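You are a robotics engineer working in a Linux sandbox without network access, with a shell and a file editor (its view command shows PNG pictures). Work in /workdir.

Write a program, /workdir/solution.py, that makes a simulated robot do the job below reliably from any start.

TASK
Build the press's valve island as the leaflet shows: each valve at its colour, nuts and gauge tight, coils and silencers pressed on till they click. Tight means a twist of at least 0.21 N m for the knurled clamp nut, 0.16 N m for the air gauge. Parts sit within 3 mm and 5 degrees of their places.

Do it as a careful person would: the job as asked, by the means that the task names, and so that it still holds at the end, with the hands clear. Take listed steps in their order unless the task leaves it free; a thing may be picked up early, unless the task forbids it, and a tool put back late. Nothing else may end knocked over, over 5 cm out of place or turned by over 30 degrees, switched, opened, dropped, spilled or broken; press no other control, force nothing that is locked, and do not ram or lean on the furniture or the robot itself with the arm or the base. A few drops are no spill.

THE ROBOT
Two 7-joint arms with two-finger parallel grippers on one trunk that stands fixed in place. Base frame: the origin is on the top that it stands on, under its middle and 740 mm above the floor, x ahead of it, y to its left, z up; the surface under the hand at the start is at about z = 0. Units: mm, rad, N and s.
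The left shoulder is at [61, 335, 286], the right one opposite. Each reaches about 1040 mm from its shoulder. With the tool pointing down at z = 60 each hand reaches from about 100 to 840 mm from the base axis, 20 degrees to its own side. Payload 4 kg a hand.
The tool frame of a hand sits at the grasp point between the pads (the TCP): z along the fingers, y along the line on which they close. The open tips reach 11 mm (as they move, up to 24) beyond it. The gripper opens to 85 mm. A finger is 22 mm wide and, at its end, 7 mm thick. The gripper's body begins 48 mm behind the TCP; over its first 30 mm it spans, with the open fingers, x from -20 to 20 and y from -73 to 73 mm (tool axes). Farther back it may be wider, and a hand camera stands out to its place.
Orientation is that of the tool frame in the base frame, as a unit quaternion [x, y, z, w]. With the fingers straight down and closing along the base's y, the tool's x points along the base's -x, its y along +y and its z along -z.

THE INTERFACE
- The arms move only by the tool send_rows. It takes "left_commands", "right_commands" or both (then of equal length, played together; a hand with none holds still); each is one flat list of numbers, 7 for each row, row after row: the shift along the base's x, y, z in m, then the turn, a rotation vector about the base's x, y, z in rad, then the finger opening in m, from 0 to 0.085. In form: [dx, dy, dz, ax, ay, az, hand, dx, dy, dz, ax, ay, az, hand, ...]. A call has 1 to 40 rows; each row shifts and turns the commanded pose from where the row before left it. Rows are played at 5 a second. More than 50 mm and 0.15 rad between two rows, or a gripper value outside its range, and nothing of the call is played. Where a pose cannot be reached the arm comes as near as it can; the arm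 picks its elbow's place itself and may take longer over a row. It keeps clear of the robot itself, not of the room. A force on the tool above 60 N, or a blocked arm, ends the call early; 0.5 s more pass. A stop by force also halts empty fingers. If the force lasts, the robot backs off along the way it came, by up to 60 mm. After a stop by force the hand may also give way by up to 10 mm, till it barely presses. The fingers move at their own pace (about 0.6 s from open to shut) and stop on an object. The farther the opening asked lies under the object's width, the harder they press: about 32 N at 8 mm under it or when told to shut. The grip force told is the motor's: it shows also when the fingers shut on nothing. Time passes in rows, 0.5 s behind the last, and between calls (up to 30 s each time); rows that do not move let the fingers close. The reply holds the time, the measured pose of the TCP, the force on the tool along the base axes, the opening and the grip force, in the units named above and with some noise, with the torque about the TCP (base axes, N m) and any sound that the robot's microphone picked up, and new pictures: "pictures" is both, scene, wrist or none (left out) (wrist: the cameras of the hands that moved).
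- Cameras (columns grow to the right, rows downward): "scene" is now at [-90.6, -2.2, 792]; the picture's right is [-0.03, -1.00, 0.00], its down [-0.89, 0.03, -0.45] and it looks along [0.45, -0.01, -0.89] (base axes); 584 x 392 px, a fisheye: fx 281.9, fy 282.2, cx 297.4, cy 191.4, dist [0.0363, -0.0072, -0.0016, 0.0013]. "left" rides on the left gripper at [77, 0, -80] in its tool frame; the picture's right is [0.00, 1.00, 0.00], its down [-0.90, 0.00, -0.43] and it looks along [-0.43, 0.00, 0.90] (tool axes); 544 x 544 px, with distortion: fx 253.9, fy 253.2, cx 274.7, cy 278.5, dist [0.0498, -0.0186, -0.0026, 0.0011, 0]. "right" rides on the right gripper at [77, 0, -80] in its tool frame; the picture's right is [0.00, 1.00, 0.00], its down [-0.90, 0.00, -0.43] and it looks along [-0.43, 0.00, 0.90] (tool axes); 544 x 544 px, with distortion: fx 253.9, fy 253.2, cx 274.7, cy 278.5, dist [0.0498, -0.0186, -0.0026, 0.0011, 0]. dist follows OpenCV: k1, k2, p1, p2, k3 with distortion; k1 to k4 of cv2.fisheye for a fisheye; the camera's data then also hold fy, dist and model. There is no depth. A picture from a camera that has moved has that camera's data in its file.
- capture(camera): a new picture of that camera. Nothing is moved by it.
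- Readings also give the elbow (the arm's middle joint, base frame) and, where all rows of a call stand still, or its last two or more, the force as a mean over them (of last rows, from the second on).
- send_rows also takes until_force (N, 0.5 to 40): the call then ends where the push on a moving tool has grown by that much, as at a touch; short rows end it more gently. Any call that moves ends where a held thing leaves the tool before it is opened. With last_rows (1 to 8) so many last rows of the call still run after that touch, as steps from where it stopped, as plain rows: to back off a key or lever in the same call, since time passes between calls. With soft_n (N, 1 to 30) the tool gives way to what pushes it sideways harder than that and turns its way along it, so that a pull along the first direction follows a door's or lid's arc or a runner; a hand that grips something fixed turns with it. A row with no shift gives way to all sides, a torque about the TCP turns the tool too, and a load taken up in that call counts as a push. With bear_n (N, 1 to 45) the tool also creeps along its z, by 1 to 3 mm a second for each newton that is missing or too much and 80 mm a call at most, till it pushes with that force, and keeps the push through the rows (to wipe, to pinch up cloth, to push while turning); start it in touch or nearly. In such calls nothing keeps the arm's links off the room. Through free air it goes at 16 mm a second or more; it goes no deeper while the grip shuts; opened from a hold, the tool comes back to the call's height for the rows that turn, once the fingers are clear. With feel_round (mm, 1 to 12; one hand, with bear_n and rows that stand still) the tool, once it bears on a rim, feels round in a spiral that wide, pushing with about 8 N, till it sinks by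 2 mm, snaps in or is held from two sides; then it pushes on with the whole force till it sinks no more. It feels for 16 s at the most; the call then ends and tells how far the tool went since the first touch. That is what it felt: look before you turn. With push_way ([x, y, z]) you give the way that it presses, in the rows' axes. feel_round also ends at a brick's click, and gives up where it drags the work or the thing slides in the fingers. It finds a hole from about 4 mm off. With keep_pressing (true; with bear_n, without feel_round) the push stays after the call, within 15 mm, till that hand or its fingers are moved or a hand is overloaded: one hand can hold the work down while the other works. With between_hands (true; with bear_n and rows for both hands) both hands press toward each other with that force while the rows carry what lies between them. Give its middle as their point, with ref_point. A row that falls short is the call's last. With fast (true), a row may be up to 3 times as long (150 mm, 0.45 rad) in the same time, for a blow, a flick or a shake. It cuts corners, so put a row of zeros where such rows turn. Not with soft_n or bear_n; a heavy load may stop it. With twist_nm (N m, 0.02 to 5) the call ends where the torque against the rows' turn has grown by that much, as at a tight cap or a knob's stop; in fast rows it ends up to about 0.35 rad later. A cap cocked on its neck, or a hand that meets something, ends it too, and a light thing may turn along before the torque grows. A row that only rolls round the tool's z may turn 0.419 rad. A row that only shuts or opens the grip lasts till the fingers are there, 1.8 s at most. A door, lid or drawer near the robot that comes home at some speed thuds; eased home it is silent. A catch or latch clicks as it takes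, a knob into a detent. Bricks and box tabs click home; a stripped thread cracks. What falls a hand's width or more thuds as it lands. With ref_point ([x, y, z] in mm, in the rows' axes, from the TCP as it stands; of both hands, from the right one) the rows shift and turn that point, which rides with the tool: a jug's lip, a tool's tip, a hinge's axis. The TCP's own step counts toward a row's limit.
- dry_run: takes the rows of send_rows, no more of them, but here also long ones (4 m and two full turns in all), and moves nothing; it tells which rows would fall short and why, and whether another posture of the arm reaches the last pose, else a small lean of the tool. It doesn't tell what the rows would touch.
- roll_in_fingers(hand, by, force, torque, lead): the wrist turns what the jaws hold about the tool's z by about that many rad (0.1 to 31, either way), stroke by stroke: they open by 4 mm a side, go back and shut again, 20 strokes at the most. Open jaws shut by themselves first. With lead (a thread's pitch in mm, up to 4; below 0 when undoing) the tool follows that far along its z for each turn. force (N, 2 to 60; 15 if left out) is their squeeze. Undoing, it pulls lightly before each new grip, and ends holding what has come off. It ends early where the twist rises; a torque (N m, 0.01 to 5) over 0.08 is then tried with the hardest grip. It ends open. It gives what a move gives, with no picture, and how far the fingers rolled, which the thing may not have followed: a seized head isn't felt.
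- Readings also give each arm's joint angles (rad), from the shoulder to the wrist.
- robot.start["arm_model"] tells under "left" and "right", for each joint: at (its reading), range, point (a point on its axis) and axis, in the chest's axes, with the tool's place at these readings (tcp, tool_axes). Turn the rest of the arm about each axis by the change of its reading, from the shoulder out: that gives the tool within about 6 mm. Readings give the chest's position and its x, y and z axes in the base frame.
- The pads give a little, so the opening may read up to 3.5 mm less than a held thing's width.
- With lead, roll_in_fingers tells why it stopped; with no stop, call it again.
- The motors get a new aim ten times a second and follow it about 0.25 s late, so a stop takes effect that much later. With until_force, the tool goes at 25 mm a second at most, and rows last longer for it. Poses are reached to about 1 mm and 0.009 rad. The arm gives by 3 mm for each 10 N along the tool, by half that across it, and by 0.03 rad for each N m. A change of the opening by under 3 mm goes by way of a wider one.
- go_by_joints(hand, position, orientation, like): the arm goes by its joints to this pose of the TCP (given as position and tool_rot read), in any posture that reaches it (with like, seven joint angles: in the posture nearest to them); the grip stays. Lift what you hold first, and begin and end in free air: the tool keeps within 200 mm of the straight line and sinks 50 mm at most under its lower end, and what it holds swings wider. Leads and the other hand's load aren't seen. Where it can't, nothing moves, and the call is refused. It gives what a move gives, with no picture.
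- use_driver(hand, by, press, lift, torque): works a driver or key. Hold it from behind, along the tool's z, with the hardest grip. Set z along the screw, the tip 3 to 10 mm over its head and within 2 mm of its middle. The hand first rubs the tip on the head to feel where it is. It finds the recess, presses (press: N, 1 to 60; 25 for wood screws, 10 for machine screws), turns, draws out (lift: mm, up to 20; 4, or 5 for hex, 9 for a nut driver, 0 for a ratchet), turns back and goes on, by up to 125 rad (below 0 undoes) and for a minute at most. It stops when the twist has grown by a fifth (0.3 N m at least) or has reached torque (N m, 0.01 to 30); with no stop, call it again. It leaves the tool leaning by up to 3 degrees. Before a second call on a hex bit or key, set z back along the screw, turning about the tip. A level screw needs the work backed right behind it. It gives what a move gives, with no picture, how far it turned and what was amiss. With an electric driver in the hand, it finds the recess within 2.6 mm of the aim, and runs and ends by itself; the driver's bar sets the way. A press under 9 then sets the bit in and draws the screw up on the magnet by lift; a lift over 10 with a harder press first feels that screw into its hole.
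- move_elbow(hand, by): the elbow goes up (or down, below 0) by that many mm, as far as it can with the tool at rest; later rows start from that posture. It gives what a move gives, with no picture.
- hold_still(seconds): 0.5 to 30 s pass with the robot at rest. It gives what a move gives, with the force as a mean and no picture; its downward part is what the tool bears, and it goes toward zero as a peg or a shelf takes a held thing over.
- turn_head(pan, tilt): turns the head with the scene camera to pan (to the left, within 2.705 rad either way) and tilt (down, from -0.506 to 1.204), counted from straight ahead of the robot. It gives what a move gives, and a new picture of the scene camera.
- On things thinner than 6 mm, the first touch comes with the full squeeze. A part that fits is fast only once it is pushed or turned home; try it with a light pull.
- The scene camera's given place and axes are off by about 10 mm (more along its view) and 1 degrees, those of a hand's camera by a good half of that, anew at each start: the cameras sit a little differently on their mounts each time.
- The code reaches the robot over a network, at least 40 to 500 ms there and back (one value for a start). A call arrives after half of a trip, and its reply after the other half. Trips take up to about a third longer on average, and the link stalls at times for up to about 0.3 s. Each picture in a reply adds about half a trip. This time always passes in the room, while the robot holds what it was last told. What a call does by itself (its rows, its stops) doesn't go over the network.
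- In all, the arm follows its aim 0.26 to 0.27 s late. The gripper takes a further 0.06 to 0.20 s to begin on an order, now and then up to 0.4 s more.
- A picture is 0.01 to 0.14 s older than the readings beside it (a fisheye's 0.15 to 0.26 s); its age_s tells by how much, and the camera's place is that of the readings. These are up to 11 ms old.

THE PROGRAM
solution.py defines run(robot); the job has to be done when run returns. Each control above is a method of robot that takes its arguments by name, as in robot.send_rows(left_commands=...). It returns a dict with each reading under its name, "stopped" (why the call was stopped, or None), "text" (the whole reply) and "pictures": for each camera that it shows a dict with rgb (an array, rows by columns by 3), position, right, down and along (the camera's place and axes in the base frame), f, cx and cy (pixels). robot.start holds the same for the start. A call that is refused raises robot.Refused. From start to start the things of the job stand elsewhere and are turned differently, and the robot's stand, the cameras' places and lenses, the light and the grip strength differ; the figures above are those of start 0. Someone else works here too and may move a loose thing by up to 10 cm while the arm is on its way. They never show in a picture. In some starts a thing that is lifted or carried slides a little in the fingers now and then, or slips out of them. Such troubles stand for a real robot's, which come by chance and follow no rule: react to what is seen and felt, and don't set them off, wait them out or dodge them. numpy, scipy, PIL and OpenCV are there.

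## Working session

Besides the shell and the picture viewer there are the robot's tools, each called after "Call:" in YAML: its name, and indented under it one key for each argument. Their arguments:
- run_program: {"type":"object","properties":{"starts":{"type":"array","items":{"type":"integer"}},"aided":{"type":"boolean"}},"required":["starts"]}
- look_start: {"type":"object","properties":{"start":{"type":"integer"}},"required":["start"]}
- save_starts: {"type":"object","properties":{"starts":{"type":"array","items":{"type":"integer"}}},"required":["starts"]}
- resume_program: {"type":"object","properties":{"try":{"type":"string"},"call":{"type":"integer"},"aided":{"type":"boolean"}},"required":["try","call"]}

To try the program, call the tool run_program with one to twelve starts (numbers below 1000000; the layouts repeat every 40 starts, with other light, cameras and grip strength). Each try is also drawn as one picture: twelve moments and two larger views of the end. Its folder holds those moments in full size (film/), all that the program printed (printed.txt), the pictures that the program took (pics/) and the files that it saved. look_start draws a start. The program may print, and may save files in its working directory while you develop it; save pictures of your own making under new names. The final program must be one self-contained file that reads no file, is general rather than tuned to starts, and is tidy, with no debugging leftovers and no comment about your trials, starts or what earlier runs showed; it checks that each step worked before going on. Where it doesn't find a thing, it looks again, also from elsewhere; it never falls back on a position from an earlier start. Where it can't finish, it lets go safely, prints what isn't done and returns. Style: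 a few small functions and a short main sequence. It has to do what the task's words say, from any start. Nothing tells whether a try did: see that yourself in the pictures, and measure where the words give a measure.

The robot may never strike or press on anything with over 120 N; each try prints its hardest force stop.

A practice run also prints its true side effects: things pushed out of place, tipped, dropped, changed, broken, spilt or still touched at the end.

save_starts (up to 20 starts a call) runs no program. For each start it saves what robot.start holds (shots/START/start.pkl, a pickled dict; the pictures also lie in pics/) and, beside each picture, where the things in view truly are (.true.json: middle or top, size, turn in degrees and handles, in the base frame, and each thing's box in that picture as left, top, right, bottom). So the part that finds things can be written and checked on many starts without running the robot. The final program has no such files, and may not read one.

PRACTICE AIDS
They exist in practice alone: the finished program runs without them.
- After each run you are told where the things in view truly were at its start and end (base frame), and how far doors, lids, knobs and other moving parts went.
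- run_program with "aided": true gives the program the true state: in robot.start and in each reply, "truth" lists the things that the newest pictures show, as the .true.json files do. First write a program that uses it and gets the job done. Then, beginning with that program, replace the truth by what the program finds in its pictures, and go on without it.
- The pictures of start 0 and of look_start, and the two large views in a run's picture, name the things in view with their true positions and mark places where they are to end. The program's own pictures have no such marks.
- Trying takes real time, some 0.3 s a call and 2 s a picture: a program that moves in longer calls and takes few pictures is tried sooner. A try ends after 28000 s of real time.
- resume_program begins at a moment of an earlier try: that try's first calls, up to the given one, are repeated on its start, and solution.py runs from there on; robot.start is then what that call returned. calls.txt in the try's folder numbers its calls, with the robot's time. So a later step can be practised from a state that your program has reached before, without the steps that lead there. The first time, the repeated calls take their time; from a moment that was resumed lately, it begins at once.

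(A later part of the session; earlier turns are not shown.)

```bash
cd /workdir; sh lg.sh 032_start123 15 60 220; cat src/h_job.py
```

```text
FIT 15 coil call 482 t 1685
 plan coil (260.5 -402.2 0.0 y0 t0) q1.00 left w 22 (259.6 -398.7 36.8 y-75 t-15)
 seen silencer 448,-253 t0 q0.95; coil 260,-402 t0 q1.00
 plan coil (260.2 -402.1 0.0 y0 t0) q1.00 left w 22 (259.3 -398.7 36.8 y-75 t-15)
 exam (260.4 -402.5 0.0 y0 t0) q0.82 moved [0.2, -0.3, 0.0]
   #489 1704s l rise.shift n5  (260.5 -398.9 160.7 y-76 t-15) F[0, 1, -1] g21.4 
 held (289.1 -60.2 118.9 y-60 t0) q0.95 in hand [-3.9, -0.0, 26.5]
 held (289.1 -59.0 125.3 y-60 t0) q0.94 in hand [-4.0, -0.0, 26.4]
   #498 1722s l push_home.shift n18 until=4 (291.2 -57.5 116.6 y-135 t-15) F[0, 0, 2] g21.4 
   #499 1724s l insert.push_home n3 bear_=18 feel_=3 (290.8 -57.9 115.4 y-135 t-15) F[0, 0, 0] g21.4 ['the left : [-0.5, -0.1, -0.8]', 'heard: snap']
   #502 1728s l rise.shift n1  (293.9 -54.5 150.9 y-135 t-15) F[0, -1, 1] g31.6 
 onseat [0.0, 0.0, -3.3]
TROUBLE Failed it does not sit right
TROUBLE Failed no hand can get there
TROUBLE Failed no hand can get there
TROUBLE Failed no hand can get there
TROUBLE Failed no hand can get there
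TROUBLE Failed no hand can get there
TROUBLE Failed no hand can get there
TROUBLE Failed no hand can get there
TROUBLE Failed no hand can get there
TROUBLE Failed no hand can get there
TROUBLE Failed no hand can get there
TROUBLE Failed no hand can get there
TROUBLE Failed no hand can get there
TROUBLE Failed no hand can get there
TROUBLE Failed no hand can get there
TROUBLE Failed no hand can get there
TROUBLE Failed no hand can get there
TROUBLE Failed no hand can get there
TROUBLE Failed no hand can get there
TROUBLE Failed no hand can get there


# ---------------------------------------------------------------- getting one's bearings

SIGHTS = [(300, (-0.15, 0), None), (200, (-0.3, 0.4), (0, 1)), (200, (0.1, -0.2), (1, 0)),
          (280, (-0.3, -0.5), (0, -1)), (200, (-0.3, 0.1), (-1, 0))]
LOOKOUTS = level_grid((-290, -120, 120, 350), (-600, -360, -120, 120, 360, 600), 0).reshape(-1, 3)


def find_manifold(bench):
    """Clears the head camera's view and finds the manifold and the leaflet roughly."""
    for arm in bench.arms:
        arm.settle(raised(arm.T, max(0, 330 - arm.T[2, 3])), 30)
        arm.swing(*arm.joints(np.array([arm.T, arm.parking])))
    for pan, tilt in ((0, 1.15), (0.25, 1.0), (-0.25, 1.0), (0, 0.85)):
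        view = View(bench.robot.turn_head(pan=pan, tilt=tilt)["pictures"]["scene"])
        manifold = locate_manifold(view)
        leaflet = None if manifold is None else locate_leaflet(view, manifold)
        if leaflet is not None:
            bench.manifold, bench.leaflet = manifold, pose(-manifold[:3, 3]) @ leaflet
            return
    raise Failed("the manifold and its leaflet are not to be seen")


def calibrate(bench, arm):
    """Measures the manifold's pose and how this hand's camera is mounted, from several sides."""
    sightings = []
    for distance, ray, side in 2 * SIGHTS:
        with bench.trying():
            bench.aim_camera(apply(bench.manifold, np.array([0, 0, TOP]))[0], distance, ray, side, arm)
            sightings += see_ports(arm.look(), bench.manifold, 18 if sightings else 50)
        if sightings:
            bench.manifold, arm.mount, misfit = adjust(sightings, bench.manifold)
            if len(sightings) >= len(SIGHTS) and misfit < 0.6:
                return
    raise Failed(f"the {arm.name} camera does not show the manifold clearly")


def read_labels(bench):
    """The valves in the order of the colour labels on the manifold's front."""
    labels = apply(bench.manifold, grid((-44.5,), STATIONS, (18, 20, 22))[0])
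    for side in ((-1, 0), (-0.8, 0.6), (-0.8, -0.6)):
        with bench.trying():
            bench.aim_camera(labels.mean((0, 1)), 200, (-0.5, 0), side)
            view = bench.look()
            scores = view.sample(view.colours, labels).mean(1)
            order = max(permutations(VALVES), key=lambda order: scores[range(4), order].sum())
            if scores[range(4), order].min() > 0:
                return [VALVES[colour] for colour in order]
    raise Failed("the colour labels cannot be read")


def search(bench, kind, wanted, near):
    """Looks near this point, and on over the bench till it knows enough parts; each time from another side."""
    bench.searches, bench.missing = bench.searches + 1, [kind]
    side = turned("z", 2.4 * bench.searches)[:3, 0]
    for place in [near, *sorted(apply(bench.manifold, LOOKOUTS) + 40 * side, key=lambda place: norm(place - near))]:
        with bench.trying():
            bench.aim_camera(place, 340, side=side[:2] / 4)
            doubtful = [thing for thing in bench.observe() if thing.quality < 0.7]
            if doubtful and len(bench.known(kind)) < wanted:
                bench.aim_camera(max(doubtful, key=lambda thing: thing.gain).middle, 200)
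                bench.observe()
        if len(bench.known(kind)) >= wanted:
            return


def survey(bench):
    """Looks over the bench around the manifold, from left to right."""
    places = apply(bench.manifold, level_grid((-120, 150), (360, 120, -120, -360), 0))
    for place in places.swapaxes(0, 1).reshape(-1, 3):
        with bench.trying():
            bench.aim_camera(place, 340)
            bench.observe()


# ---------------------------------------------------------------- taking a part and setting it down

SPOTS = level_grid(np.arange(130, 560, 30), np.arange(-420, 421, 35), 0).reshape(-1, 3)
UNMOVED, SLIDING, SWINGING = np.array([[0.05, 0.05, slide, 0, swing, 0.002]
                                       for slide, swing in ((0.05, 0.002), (3, 0.002), (3, 0.1))])


def go_over(bench, arm, width, goal):
    """Brings this arm's hand over a pose, open for a thing of this width."""
    bench.use(arm)
    arm.open(width)
    bench.travel(hovering(goal, arm.skin()))


def go_down(bench, arm, width, goal, within):
    go_over(bench, arm, width, goal)
    arm.settle(hovering(goal, arm.skin()), 1.2)
    arm.settle(goal, within, stride=5, until_force=5)


def settings(kind, grasps, width):
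    """The ways to set the part down at the origin: its poses, and for each grasp the hand's pose and the cost."""
    rests = (kind.ways[:, None] @ kind.twins).reshape(-1, 1, 4, 4)
    exact = rests @ grasps
    T = lifted(exact, hand_skin(width), 2)
    drop = (T - exact)[..., 2, 3]
    return rests, T, np.where(drop < 9, 12 * kind.tilt(rests) + awkwardness(T) + drop / 3, np.inf)


@cache
def setting_costs(kind, hold):
    return settings(kind, hold.grasps, hold.width)[2].min(0)


def next_grip(kind, rest):
    """The hand's pose and skin for the grip that is best for standing the part up from this rest."""
    options = []
    for hold in kind.holds:
        skin, T = hand_skin(hold.width), rest @ kind.twins[:, None] @ hold.grasps
        costs = awkwardness(T) + setting_costs(kind, hold) + hold.costs + 99 * (lifted(T, skin, 1.5) - T)[..., 2, 3]
        options.append((costs.min(), T.reshape(-1, 4, 4)[costs.argmin()], skin))
    return min(options, key=lambda option: option[0])[1:]


def choose_grasp(bench, seat, sought, loyalty):
    """The best part, arm, width and hand pose: for going straight to the seat, or else by way of the table.

    Parts other than the one sought so far cost loyalty more. Arm and pose are None where no hand can grip any."""
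    options, kind, everything = [], seat.kind, bench.relief()
    in_the_way = [thing for thing in bench.known(kind) if bench.over_manifold(thing.middle)]
    reliefs = {thing: bench.relief(without=thing) for thing in in_the_way or bench.known(kind)}
    for hold in kind.holds:
        skin, grasps = hand_skin(hold.width), hold.grasps
        onward = np.minimum(bench.rate(seat.T @ kind.twins[:, None] @ grasps, skin, everything).min(1) + hold.along,
                            8 + setting_costs(kind, hold))
        for thing, relief in reliefs.items():
            T = thing.T @ kind.twins[:, None] @ grasps
            doubt = 3 * (1 - thing.quality) + (loyalty if sought and not thing.overlaps(sought) else 0)
            costs = bench.rate(T, skin, relief) + onward[:, None] + hold.costs + doubt
            arm, *best = np.unravel_index(costs.argmin(), costs.shape)
            options.append((costs.min(), thing, bench.arms[arm], hold.width, T[*best]))
    if not options:
        raise Lost("there is none to be seen", bench.arm.T[:3, 3])
    cost, thing, arm, width, goal = min(options, key=lambda option: option[0])
    return (thing, arm, width, goal) if cost < np.inf else (thing, None, 0, None)


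def nudge(bench, thing):
    """Pushes a part a little way into the open with the fingertips."""
    skin, others, ways = hand_skin(0), bench.relief(without=thing), YAWS[:, :3, 0]
    tips, slant = pose((0, 0, fingertip(0))), abs(ways @ thing.T[:3, :3]) + 1e-6
    touching, clear = (((thing.kind.half + gap) / slant).min(1, keepdims=True) for gap in (8, 20))
    behind = thing.middle * (1, 1, 0) - clear * ways
    T = lifted(pose(behind)[:, None] @ STANCES[::5] @ inv(tips), skin, thing.foot + 3)
    costs = np.max([bench.rate(pose(ways * gone)[:, None] @ T, skin, others).min(0) for gone in (20, 40, 60)], 0)
    ends = thing.middle + 50 * ways
    costs += (norm(ends - (330, 0, 0), axis=1) / 40 - others.room(ends).clip(0, 40) / 8)[:, None]
    costs += (clear - touching) / 5
    arm, goal = bench.easiest(T.reshape(-1, 4, 4), skin, bench.relief(), bench.arms, costs.ravel())
    way = ways[np.argmax(ways @ (thing.middle - (goal @ tips)[:3, 3]))]
    go_down(bench, arm, 0, goal, 1.5)
    bench.shunned.append((arm, goal))
    arm.shift(pose(60 * way) @ goal, 4, until_force=6)
    thing.quality = 0.4
    arm.shift(pose(-6 * way) @ arm.T)
    arm.rise()


def approach(bench, seat):
    """Brings a hand over a part that it has just seen from close by. Returns the part and the pose to grip it at."""
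    seen, sought = [], None
    for attempt in range(8):
        thing, arm, width, goal = choose_grasp(bench, seat, sought, attempt ** 2 / 2)
        sure = thing in seen and norm(thing.middle - sought.middle) < 70
        if sure and arm:
            return thing, arm, width, goal
        if sure:
            nudge(bench, thing)
        if arm and lean(goal) < 0.3 and thing is not sought:
            go_over(bench, arm, width, goal)
        else:
            bench.aim_camera(thing.middle, 200, side=turned("z", 2.4 * attempt)[:2, 0] if attempt else None, arm=arm)
        seen, sought = bench.observe(), thing
    bench.loose = [other for other in bench.loose if other is not thing]
    raise Failed("it is not where it seemed to be")


def look_closely(bench, thing):
    """The part as it shows between the open fingers; it must not be the other way up."""
    check = partial(examine, in_shade(bench.look()), thing.kind)
    seen = check(thing.T, ON_TABLE / 60, reach=2)
    moved = max((check(thing.T, ON_TABLE / 2, reach=reach) for reach in (4, 7)), key=lambda other: other.quality)
    flipped = check(thing.T @ thing.kind.flip, ON_TABLE / 2, reach=7)
    on_end = abs(thing.T[2, 2]) > 0.9 and not thing.kind.even
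    if on_end and flipped.quality > 0.6 and flipped.merit > 1.3 * max(seen.merit, moved.merit):
        thing.T, thing.certain = flipped.T, True
        raise Blocked("it is the other way up")
    return moved if moved.quality > seen.quality + 0.1 else seen


def pick(bench, thing, arm, width, goal):
    """Goes down round the part, checks that it is still there, grips and lifts it."""
    grasp = inv(thing.T) @ goal
    go_down(bench, arm, width, goal, 1.5)
    seen = look_closely(bench, thing)
    if seen.quality < 0.4 or thing.kind.apart(seen.T, thing.T)[0] > 5:
        if bench.failures(arm, goal) < 2:
            raise Blocked("it has been moved")
        seen = thing
    arm.settle(seen.T @ grasp, 1.0, until_force=5)
    offset = apply(inv(arm.T) @ seen.T - inv(grasp), thing.kind.middle)[0]
    arm.grip(Thing(thing.kind, pose(offset * (1, 0, 1)) @ inv(grasp)))
    bench.loose.remove(thing)
    arm.rise()


def follow_held(bench, least=0.2):
    """Looks whether the part has slid up or down or has swung in the fingers, and returns its pose."""
    arm, view = bench.arm, in_shade(bench.look())
    kind, was = arm.held.kind, arm.T @ arm.held.T
    pads = arm.T @ pose((0, 0, fingertip(arm.width) - 4)) @ turned("y", np.arctan2(arm.T[2, 0], arm.T[2, 2]))
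    best = examine(view, kind, was, UNMOVED, pads)
    for freedom, swings, margin in ((SLIDING, (0,), 0.08), (SWINGING, (-0.15, 0, 0.15), 0.2)):
        guesses = pads @ pose(grid((0,), (0,), (-8, -4, 0, 4)), grid((0,), swings, (0,))) @ inv(pads) @ was
        moved = max((examine(view, kind, T, freedom, pads) for T in guesses.reshape(-1, 4, 4)), key=lambda t: t.quality)
        if moved.quality > max(best.quality + margin, 0.65):
            best = moved
    if best.quality < least:
        raise Failed("it has turned in the fingers")
    arm.held = Thing(kind, inv(arm.T) @ best.T, best.quality)
    return best.T


def choose_spot(bench):
    """The hand's pose that puts the held part down as nearly upright as it can, with room for the next grip."""
    arm, kind, relief = bench.arm, bench.arm.held.kind, bench.relief()
    rests, T, costs = (values[:, 0] for values in settings(kind, inv(arm.held.T)[None], arm.width))
    arms_in_reach = sum(abs(norm((SPOTS - a.shoulder)[:, :2], axis=1) - 480) < 170 for a in bench.arms)
    merits = relief.room(SPOTS).clip(0, 110) / 25 + 1.5 * arms_in_reach
    spots, ways = np.argsort(-merits)[:100], np.argsort(costs)[:4]
    places = pose(SPOTS[spots] + (0, 0, 2))[:, None] @ YAWS[::2]
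    later = [bench.rate(places @ grip, skin, relief).min(0) for grip, skin in (next_grip(kind, r) for r in rests[ways])]
    costs = costs[ways] + np.dstack(later).clip(0, 8) * (kind.tilt(rests[ways]) > 1) - merits[spots, None, None]
    return bench.easiest((places[:, :, None] @ T[ways]).reshape(-1, 4, 4), arm.skin(), relief, [arm], costs.ravel())[1]


def set_down(bench):
    follow_held(bench, 0)
    arm, kind, goal = bench.arm, bench.arm.held.kind, choose_spot(bench)
    bench.travel(hovering(goal, arm.skin()))
    arm.settle(raised(goal, 10), 1.0, stride=5, until_force=5)
    arm.shift(raised(goal, -3), 1.0, until_force=3)
    bench.loose.append(Thing(kind, kind.rested(arm.T @ arm.held.T), 0.7))
    arm.let_go()
    bench.observe()


# ---------------------------------------------------------------- fitting a part

ON_SEAT = np.array([0.1, 0.1, 3, 0.004, 0.004, 0.004])


@dataclass(eq=False)
class Seat:
    """Where a part goes, and how it is fastened there.

    entry: the height above the seat at which the part meets its pin or hole; thread: the last part of that way, which
    it has to be screwed; slack: how much of that is left for later; started: it is on its thread already; heights:
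    the range in which the camera sees it when it sits right."""
    kind: Kind
    T: np.ndarray
    entry: float
    press: float = 0
    torque: float = 0
    lead: float = 0
    thread: float = 0
    slack: float = 0
    started: bool = False
    heights: tuple = (-3, 3)
    tries: int = 0

    def height(self, T):
        return apply(T - self.T, self.kind.middle)[0, 2]

    def bears(self, T, above=0.0, aside=2.0):
        """Whether a part at this pose is on the seat, or by up to so much above it."""
        miss = apply(T - self.T, self.kind.middle)[0]
        return (norm(miss[:2]) < aside and -4 < miss[2] < above + 2.5
                and self.kind.apart(self.T, T)[1] < aside * (0.015 if self.kind is BAR else 0.045))


def seats_on(manifold, valves):
    """The seats in the leaflet's order. The first nut is tightened last: alone it would lever the bar off."""
    def at(x, y, z):
        return manifold @ pose((x, y, z), (0, 0, -pi / 2))

    def nut(stud, heights=(-3, 2), **how):
        return Seat(NUT, at(*stud, 84), 12, torque=0.3, lead=1.25, thread=7.3, heights=heights, **how)

    return [Seat(GAUGE, at(*GAUGE_PORT, 36), 8, torque=0.22, lead=1.0, thread=3.2, heights=(-3, 2)),
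            *(Seat(PLATE, at(0, y, 34), 21) for y in STATIONS),
            *(Seat(kind, at(0, y, 46), 9) for kind, y in zip(valves, STATIONS)),
            Seat(BAR, at(-14, 0, 74), 22),
            nut(STUDS[0], slack=1.1, heights=(-0.7, 2.2)), nut(STUDS[1]), nut(STUDS[0], started=True),
            *(Seat(COIL, at(14, y, 74), 20, press=18, heights=(-3, 4.5)) for y in STATIONS),
            *(Seat(SILENCER, at(*fitting, 36.5), 13.5, press=18, heights=(-3, 4.5)) for fitting in FITTINGS)]


def line_up(bench, seat):
    """Brings the held part to just above its seat."""
    arm = bench.arm
    for _ in range(3):
        goals = seat.T @ seat.kind.twins @ inv(arm.held.T)
        goal = bench.easiest(goals, hand_skin(arm.width), bench.relief(), [arm])[1]
        bench.travel(hovering(goal, arm.skin()))
        if Seat(seat.kind, arm.T @ arm.held.T, 0).bears(follow_held(bench)):
            break
    goal = seat.kind.twin(seat.T, arm.T @ arm.held.T) @ inv(arm.held.T)
    arm.settle(hovering(goal, arm.skin()), 1.2)
    arm.settle(raised(goal, seat.entry + 5), 0.6, stride=5, until_force=5)


def push_home(bench, seat):
    """Lowers the part till it touches, feels for the way in, and presses. Tells whether it went all the way."""
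    arm = bench.arm
    goal = seat.kind.twin(seat.T, arm.T @ arm.held.T) @ inv(arm.held.T)
    arm.shift(raised(goal, -2), 1.5, until_force=4)
    clicked = arm.clicked
    if not clicked and (seat.press or arm.T[2, 3] > goal[2, 3] + seat.thread + 1.5):
        arm.stay(3, bear_n=seat.press or 8, feel_round=3, push_way=[0, 0, -1])
        clicked = arm.clicked
    return clicked or (seat.bears(follow_held(bench), seat.thread, 5) and (not seat.press or arm.tug()))


def insert(bench, seat):
    """Puts the held part on its seat and keeps hold of it."""
    for _ in range(3):
        line_up(bench, seat)
        if push_home(bench, seat):
            return
        bench.arm.rise()
    raise Failed("it does not go onto its seat")


def screw_home(bench, seat):
    """Screws the held part to its height, if the tool is along its axis. Tells whether that is done."""
    arm, height = bench.arm, seat.height(bench.arm.T @ bench.arm.held.T)
    if lean(arm.T) > 0.05 or norm((arm.T - seat.T)[:2, 3]) > 3:
        arm.let_go()
        return False
    screw = partial(arm.screw, seat.T[:2, 3], seat.lead, seat.torque)
    height = seat.thread if height > seat.thread - 1.5 else height
    seat.tries += 1
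    if seat.tries % 3 == 0:
        screw(-seat.lead)
        height += seat.lead
    done = not screw(height - seat.slack) if seat.slack else screw(max(height, 0), spare=3)
    arm.unwind()
    return done


def regrip(bench, seat, T):
    """Grips a part that stands on its seat at this pose, with the tool along its axis."""
    hold = seat.kind.holds[0]
    skin, goals = hand_skin(hold.width), T @ seat.kind.twins[:, None] @ hold.grasps[hold.straight]
    costs = np.tile(hold.costs[hold.straight], len(goals))
    arm, goal = bench.easiest(goals.reshape(-1, 4, 4), skin, bench.relief(), bench.arms, costs)
    go_down(bench, arm, hold.width, goal, 0.7)
    arm.grip(Thing(seat.kind, inv(goal) @ T))


def find_on_seat(bench, seat):
    """Lets go and looks. Returns the part's pose if it stands on its seat or on the way down to it."""
    bench.arm.let_go()
    for side in (None, (-1, 0), (1, 0)):
        if side or lean(bench.arm.T) > 0.3 or norm((bench.arm.T - seat.T)[:2, 3]) > 20:
            bench.aim_camera(apply(seat.T, seat.kind.middle)[0], 150, (-0.45, 0), side)
        view = bench.look()
        seen = max((examine(view, seat.kind, raised(seat.T, z), ON_SEAT) for z in np.arange(0, seat.entry + 3, 4)),
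                   key=lambda thing: thing.quality)
        if seen.quality > 0.5 and seat.bears(seen.T, seat.entry):
            return raised(seat.T, seat.height(seen.T))
    return None


def fetch(bench, seat, wanted, thorough):
    """Picks up a part for this seat. Searches first if one is lost: till as many as wanted are known, or more."""
    bench.arm.rise()
    if bench.arm.held:
        set_down(bench)
    if thorough or bench.lost is not None or not bench.known(seat.kind):
        near, bench.lost = bench.arm.T[:3, 3] if bench.lost is None else bench.lost, None
        search(bench, seat.kind, wanted + thorough, near * (1, 1, 0))
    pick(bench, *approach(bench, seat))
    if norm(bench.arm.held.middle - (0, 0, fingertip(bench.arm.width))) > 40:
        raise Failed("it is held too far from its middle")


def fit(bench, seat, wanted):
    """Fetches a part and fixes it on its seat, trying again when something goes wrong."""
    bench.fitted = [thing for thing in bench.fitted if not np.array_equal(thing.T, seat.T)]
    standing, bench.missing = seat.T if seat.started else None, []
    for attempt in range(20):
        done = at_seat = False
        with bench.trying():
            if standing is None:
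                fetch(bench, seat, wanted, thorough=attempt % 7 == 6)
                at_seat = True
                insert(bench, seat)
            else:
                regrip(bench, seat, standing)
                standing, at_seat = None, True
                if not (seat.lead or push_home(bench, seat)):
                    raise Failed("it is stuck on its way down")
            done = not seat.lead or screw_home(bench, seat)
        if at_seat and (done or not bench.arm.held) and bench.over_manifold(bench.arm.T[:3, 3], 40):
            with bench.trying():
                standing = find_on_seat(bench, seat)
                if done and standing is not None and seat.heights[0] < seat.height(standing) < seat.heights[1]:
                    bench.fitted.append(Thing(seat.kind, seat.T))
                    return
                raise Failed("it does not sit right")
    raise Failed(f"the {seat.kind.name}: {bench.trouble}")


def get_ready(bench):
    """Finds the manifold, the cameras' mounts and the parts. Returns the seats to be filled."""
    find_manifold(bench)
    for arm in bench.arms[::-1]:
        calibrate(bench, arm)
    seats = seats_on(bench.manifold, read_labels(bench))
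    survey(bench)
    return seats


def stand_back(bench):
    """Puts down what is still held and takes the hand away."""
    for _ in range(3):
        with bench.trying():
            bench.arm.rise()
            if bench.arm.held:
                set_down(bench)
    with bench.trying():
        if bench.manifold is not None:
            bench.travel(bench.arm.parking)


def run(robot):
    bench, seats = Bench(robot), None
    try:
        seats = get_ready(bench)
        while seats:
            fit(bench, seats[0], sum(seat.kind is seats[0].kind and not seat.started for seat in seats))
            seats.pop(0)
        print("The valve island is built.")
    except Failed as why:
        print(f"Stopped: {why}. Not fitted:", ", ".join(seat.kind.name for seat in seats) if seats else "every part")
    stand_back(bench)
```

```bash
cd /workdir; cat src/z_dbg.py; cat lg.sh brief.sh; cat rv.py
```

```text
# ================================================================ development only
import pickle as _pickle, time as _time, traceback as _tb, sys as _sys, base64 as _b64, zlib as _zlib
_TROUBLES, _SLOW, _DROP = 40, 900, None
_KINDS = {k.name: k for k in PARTS + [RACK]}
def _ser(t): return t and (t.kind.name, t.T, t.quality, t.gain, t.shown)
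def _des(t): return t and Thing(_KINDS[t[0]], *t[1:])
def _state(b):
    return dict(manifold=b.manifold, leaflet=b.leaflet, rack=_ser(b.rack), loose=[_ser(t) for t in b.loose], fitted=[_ser(t) for t in b.fitted],
                arm=b.arms.index(b.arm), arms=[(a.mount, a.opening, a.width, _ser(a.held)) for a in b.arms])
def _restore(b, d):
    b.manifold, b.leaflet, b.rack, b.arm = d['manifold'], d['leaflet'], _des(d['rack']), b.arms[d['arm']]
    b.loose, b.fitted = [_des(t) for t in d['loose']], [_des(t) for t in d['fitted']]
    for a, x in zip(b.arms, d['arms']): a.mount, a.opening, a.width, a.held = *x[:3], _des(x[3])
def _p(T):
    z = T[:3, 2]; return '(%.1f %.1f %.1f y%.0f t%.0f)' % (*T[:3, 3], np.degrees(np.arctan2(T[1, 0], T[0, 0])), np.degrees(np.arccos(min(abs(z[2]), 1))) * (1 if z[2] > 0 else -1))
class _Proxy:
    def __init__(s, robot, n=0):
        s._r, s.start, s.Refused, s._f, s.n, s.t0 = robot, robot.start, robot.Refused, open('log.pkl', 'wb'), n, _time.time()
        s._t, s.bench, s.t, s.events = open('log.txt', 'w'), None, robot.start['t'], []; s.tfit = s.t
    def put(s, d): _pickle.dump(d, s._f); s._f.flush()
    def say(s, *a): print(*a, file=s._t, flush=True)
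    def __getattr__(s, name):
        def f(**kw):
            if s.t > s.tfit + _SLOW: raise RuntimeError('dev: step too slow')
            try: r = getattr(s._r, name)(**kw)
            except s.Refused as e:
                s.say('   REFUSED', name, str(e)[:100], np.round(kw.get('position', 0)).tolist(), np.round(kw.get('like', 0), 1).tolist()); raise
            s.n += 1; s.t = r['t']; stack = [fr.name for fr in _tb.extract_stack()[:-1] if not fr.name.startswith(('_', '<')) and fr.name not in ('call', 'send', 'run', 'stay')][-4:]
            s.put(dict(call=name, kw=kw, r=r, n=s.n, stack=stack, state=_state(s.bench) if r.get('pictures') else None))
            h = kw.get('hand') or ('left' if 'left_commands' in kw else 'right')
            extra = [l[:110] for l in r['text'].split('\n') if l and not l.startswith(('t:', 'stopped', 'left_', 'right_', 'chest', 'head p', 'pictures', 'left joints', 'right joints', 'truth'))]
            opts = ' '.join('%s=%s' % (k[:5], v) for k, v in kw.items() if 'commands' not in k and k not in ('hand', 'position', 'orientation', 'like', 'pictures', 'push_way'))
            T = pose(r[h + '_position'], Rotation.from_quat(r[h + '_tool_rot']).as_rotvec())
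            s.say('   #%d %.0fs %s %s n%d %s %s F%s g%.1f %s%s%s%s' % (s.n, r['t'], h[0], '.'.join(stack[-2:]), len(kw.get(h + '_commands', [])) // 7, opts, _p(T), np.round(r[h + '_force']).astype(int).tolist(), r[h + '_finger_gap'],
                  'q%s ' % np.round(r[h + '_joint angles'], 1).tolist() if name in ('go_by_joints', 'move_elbow', 'roll_in_fingers') else '', (r['stopped'] or '')[-75:], extra or '', ' PIC' if r.get('pictures') else ''))
            return r
        return f
def _hook(name, after, owner=None):
    old = getattr(owner, name) if owner else globals()[name]
    def _w(*a, **k):
        r = old(*a, **k); after(r, *a, **k); return r
    setattr(owner, name, _w) if owner else globals().__setitem__(name, _w)
def _install(p):
    _hook('choose_grasp', lambda r, b, *a: p.say(' plan', r[0].kind.name, _p(r[0].T), 'q%.2f' % r[0].quality, *((r[1].name, 'w', r[2], _p(r[3])) if r[1] else ['NO GRASP'])))
    _hook('observe', lambda r, b: p.say(' seen', '; '.join('%s %d,%d t%d q%.2f' % (t.kind.name.replace(' valve', 'V').split()[-1], *t.middle[:2], np.degrees(t.kind.tilt(t.T)), t.quality) for t in r)), Bench)
    _hook('follow_held', lambda r, b, *a: p.say(' held', _p(r), 'q%.2f' % b.arm.held.quality, 'in hand', np.round(apply(b.arm.held.T, b.arm.held.kind.middle)[0], 1).tolist()))
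    _hook('calibrate', lambda r, b, a: p.say(' cal', a.name, _p(b.manifold), a.mount.round(3).tolist()))
    _hook('read_labels', lambda r, b: p.say(' labels', [k.name for k in r]))
    _hook('look_closely', lambda r, b, t: p.say(' exam', _p(r.T), 'q%.2f' % r.quality, 'moved', np.round(r.middle - t.middle, 1).tolist()))
    _hook('find_on_seat', lambda r, b, seat: p.say(' onseat', None if r is None else np.round(apply(r - seat.T, seat.kind.middle)[0], 1).tolist()))
    _hook('find_manifold', lambda r, b: 'truth' in p.start and p.turn_head(pan=2.6, tilt=-0.4))
    oldfit, oldinit, oldtry = fit, Bench.__init__, Bench.trying
    def _fit(b, seat, *a):
        p.say('FIT', len(b.fitted), seat.kind.name, 'call', p.n, 't %.0f' % p.t); p.put(dict(call='fit', n=p.n, r={}, state=_state(b)))
        p.tfit = p.t
        if len(b.fitted) >= _STOP: raise Failed('dev stop')
        return oldfit(b, seat, *a)
    def _init(b, r): oldinit(b, r); p.bench = b
    @contextmanager
    def _trying(b):
        with oldtry(b):
            try: yield
            except Failed as e:
                p.say('TROUBLE', type(e).__name__, e); p.events.append('%d:#%d %s' % (len(b.fitted), p.n, str(e)[:40]))
                if len(p.events) > _TROUBLES: raise RuntimeError('dev: too many troubles')
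                raise
    globals()['fit'], Bench.__init__, Bench.trying = _fit, _init, _trying
    rng, dropped, oldline = np.random.default_rng(int(abs(p.start['left_position'][0]) * 10)), set(), line_up
    def _line_up(b, seat):
        step = len(b.fitted); a = b.arm
        if _DROP and step not in dropped and step >= _DROP[0] and rng.random() < _DROP[1]:
            at = apply(b.manifold, np.r_[rng.uniform(-1, 1, 2) * (75, 230), 0])[0]
            T = pose(at - a.T[:3, 3] * (1, 1, 0) + (0, 0, 0)) @ a.T
            T = pose(T[:3, 3]) @ YAWS @ pose(-T[:3, 3]) @ T
            try: goal = b.easiest(T, a.skin(), b.relief(), [a])[1]
            except Failed: return oldline(b, seat)
            dropped.add(step); b.travel(goal); a.open(a.width); p.say('DROP at', np.round(at - b.manifold[:3, 3]).tolist())
            raise Lost('dev drop', a.T[:3, 3])
        dropped.add(step)
        return oldline(b, seat)
    globals()['line_up'] = _line_up
    oldback = stand_back
    def _back(b):
        if _CHECK and len(b.fitted) == 18:
            seats = seats_on(b.manifold, [VALVES[c] for c in (BLUE, RED, GREEN, YELLOW)])
            for seat in (seats[0], seats[10], seats[11]):
                with b.trying():
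                    p.tfit = p.t
                    keep = b.fitted; b.fitted = [t for t in keep if not np.array_equal(t.T, seat.T)]
                    try: regrip(b, seat, seat.T)
                    finally: b.fitted = keep
                    a = b.arm; r = a.stay(4); t0, T0, out = r[a.name + '_torque'][2], a.T, []
                    for k in range(2 if seat.kind is NUT else 1):
                        r = a.send([[0, 0, 0, 0, 0, -0.05 if seat.kind is NUT else -0.02]] * 2)
                        out.append('%.2f' % r[a.name + '_torque'][2])
                    print('twist', seat.kind.name[-5:], *out, end='; ')
                    a.let_go()
        oldback(b)
    globals()['stand_back'] = _back
    if _RESUME:
        def _ready(b):
            _restore(b, _RESUME); return seats_on(b.manifold, [VALVES[c] for c in (BLUE, RED, GREEN, YELLOW)])[len(b.fitted) + (len(b.fitted) > 12):]
        globals()['get_ready'] = _ready
_run = run
def run(robot):
    p = _Proxy(robot, _RESUME['n'] if _RESUME else 0); _install(p)
    try: _run(p)
    except Exception: print(_tb.format_exc()[-400:] if 'dev:' not in _tb.format_exc() else _tb.format_exc()[-40:]); p.say(_tb.format_exc())
    print(len(p.bench.fitted), 'fitted', p.events[:12]); print('sim %.0f s, real %.0f s, cpu %.0f s, calls %d' % (p.t, _time.time() - p.t0, _time.process_time(), p.n))
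# usage: lg.sh RUN FITSTEP [maxlines] [width] [from-pattern] : condensed log of one step
awk -v k="$2" '/^FIT/{on=($2==k)} on' runs/$1/log.txt | grep -A9999 "${5:-FIT}" | grep -v "travel.swing.*\] $\|settle.shift.* g[0-9.]* $\|set_fingers\|look.look\|let_go.shift" | sed "s/the commanded pose now lies on the row's line, as far along as the tool got/TOUCH/; s/gain, or is held from two sides; the commanded pose is now the measured one//; s/tool went since the first touch//; s/the twist at the wrist rose to the//; s/; the commanded pose is now the measured one//; s/force=15 torqu=0.3 lead=1.25//" | cut -c1-${4:-200} | head -${3:-40}
# brief.sh RUN STEP [lines] : plans and troubles only
awk -v k="$2" '/^FIT/{on=($2==k)} on' runs/$1/log.txt | grep "^FIT\|TROUBLE\|^ plan\|^ held\|DROP\|nudge.shift\|onseat\|^ exam\|push_home\|heard" | sed "s/the commanded pose now lies on the row's line, as far along as the tool got/TOUCH/; s/throttle //; s/clamp //; s/air //" | awk '/^ plan/{p=$0;next} {if(p)print p; p=""; print}' | cut -c1-${4:-140} | head -${3:-40}
"review pictures of a run: python3 rv.py RUN cols n n n ... (call numbers)"
import core as S, numpy as np, sys, cv2
from dev import *
from scipy.spatial.transform import Rotation
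np.set_printoptions(suppress=True,linewidth=200,precision=1)
KINDS={k.name:k for k in S.PARTS+[S.RACK]}
def des(t): return t and S.Thing(KINDS[t[0]],*t[1:])
_logs={}
def entry(run,n):
    if run not in _logs: _logs[run]={l['n']:l for l in read(run) if l['call']!='fit'}
    return _logs[run][n]
def at(run,n):
    "bench and view at picture call n"
    l=entry(run,n); d=l['state']; b=fakebench(S); r=l['r']
    b.manifold,b.leaflet,b.rack,b.arm=d['manifold'],d['leaflet'],des(d['rack']),b.arms[d['arm']]
    b.loose,b.fitted=[des(t) for t in d['loose']],[des(t) for t in d['fitted']]
    for a,x in zip(b.arms,d['arms']): a.mount,a.opening,a.width,a.held=*x[:3],des(x[3]); a.note(r)
    a=b.arm; v=S.read_colours(S.View(r['pictures'][a.name],a.T,a.gap,a.mount),b.manifold,b.fixtures); v.truth=r.get('truth') or []
    b.look=lambda: v
    return b,v
def shot(v,p=None,r=110,sc=2,things=(),label='',cmap=False):
    im=cv2.resize(colourmap(v) if cmap else rgb8(v),None,fx=sc,fy=sc,interpolation=cv2.INTER_CUBIC)
    for t,col in zip(things,[(255,0,255),(0,255,0),(0,255,255)]*9): draw(im,v,t.kind.solids,t.T,col,sc=sc)
    if p is not None:
        c=v.project(np.array([p],float))[0]; im=cv2.getRectSubPix(im,(int(2*r*sc),int(2*r*sc)),(float(c[0]*sc),float(c[1]*sc)))
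    im=im.copy(); cv2.putText(im,label,(4,16),0,.55,(255,255,0),2); return im
if __name__=='__main__':
    run=sys.argv[1]; ims=[]
    for n in map(int,sys.argv[3:]):
        b,v=at(run,n); a=b.arm; near=sorted(v.truth,key=lambda t:np.linalg.norm(t['centre']-a.T[:3,3]))[:1]
        print(n,[(t['name'],t['centre'],t['yaw'],t['tilt']) for t in near])
        ims.append(shot(v,S.apply(a.T,np.array([0,0,25.]))[0],things=[S.Thing(a.held.kind,a.T@a.held.T)] if a.held else [],label=str(n)))
    save('pics/m.png',mont(ims,int(sys.argv[2])))
def data(why,pat='*'):
    import glob,pickle
    for f in sorted(glob.glob(f'ds/{pat}.{why}')):
        for l in pickle.load(open(f,'rb')): yield l
def at_l(l):
    _logs['_']={0:l}; return at('_',0)
```

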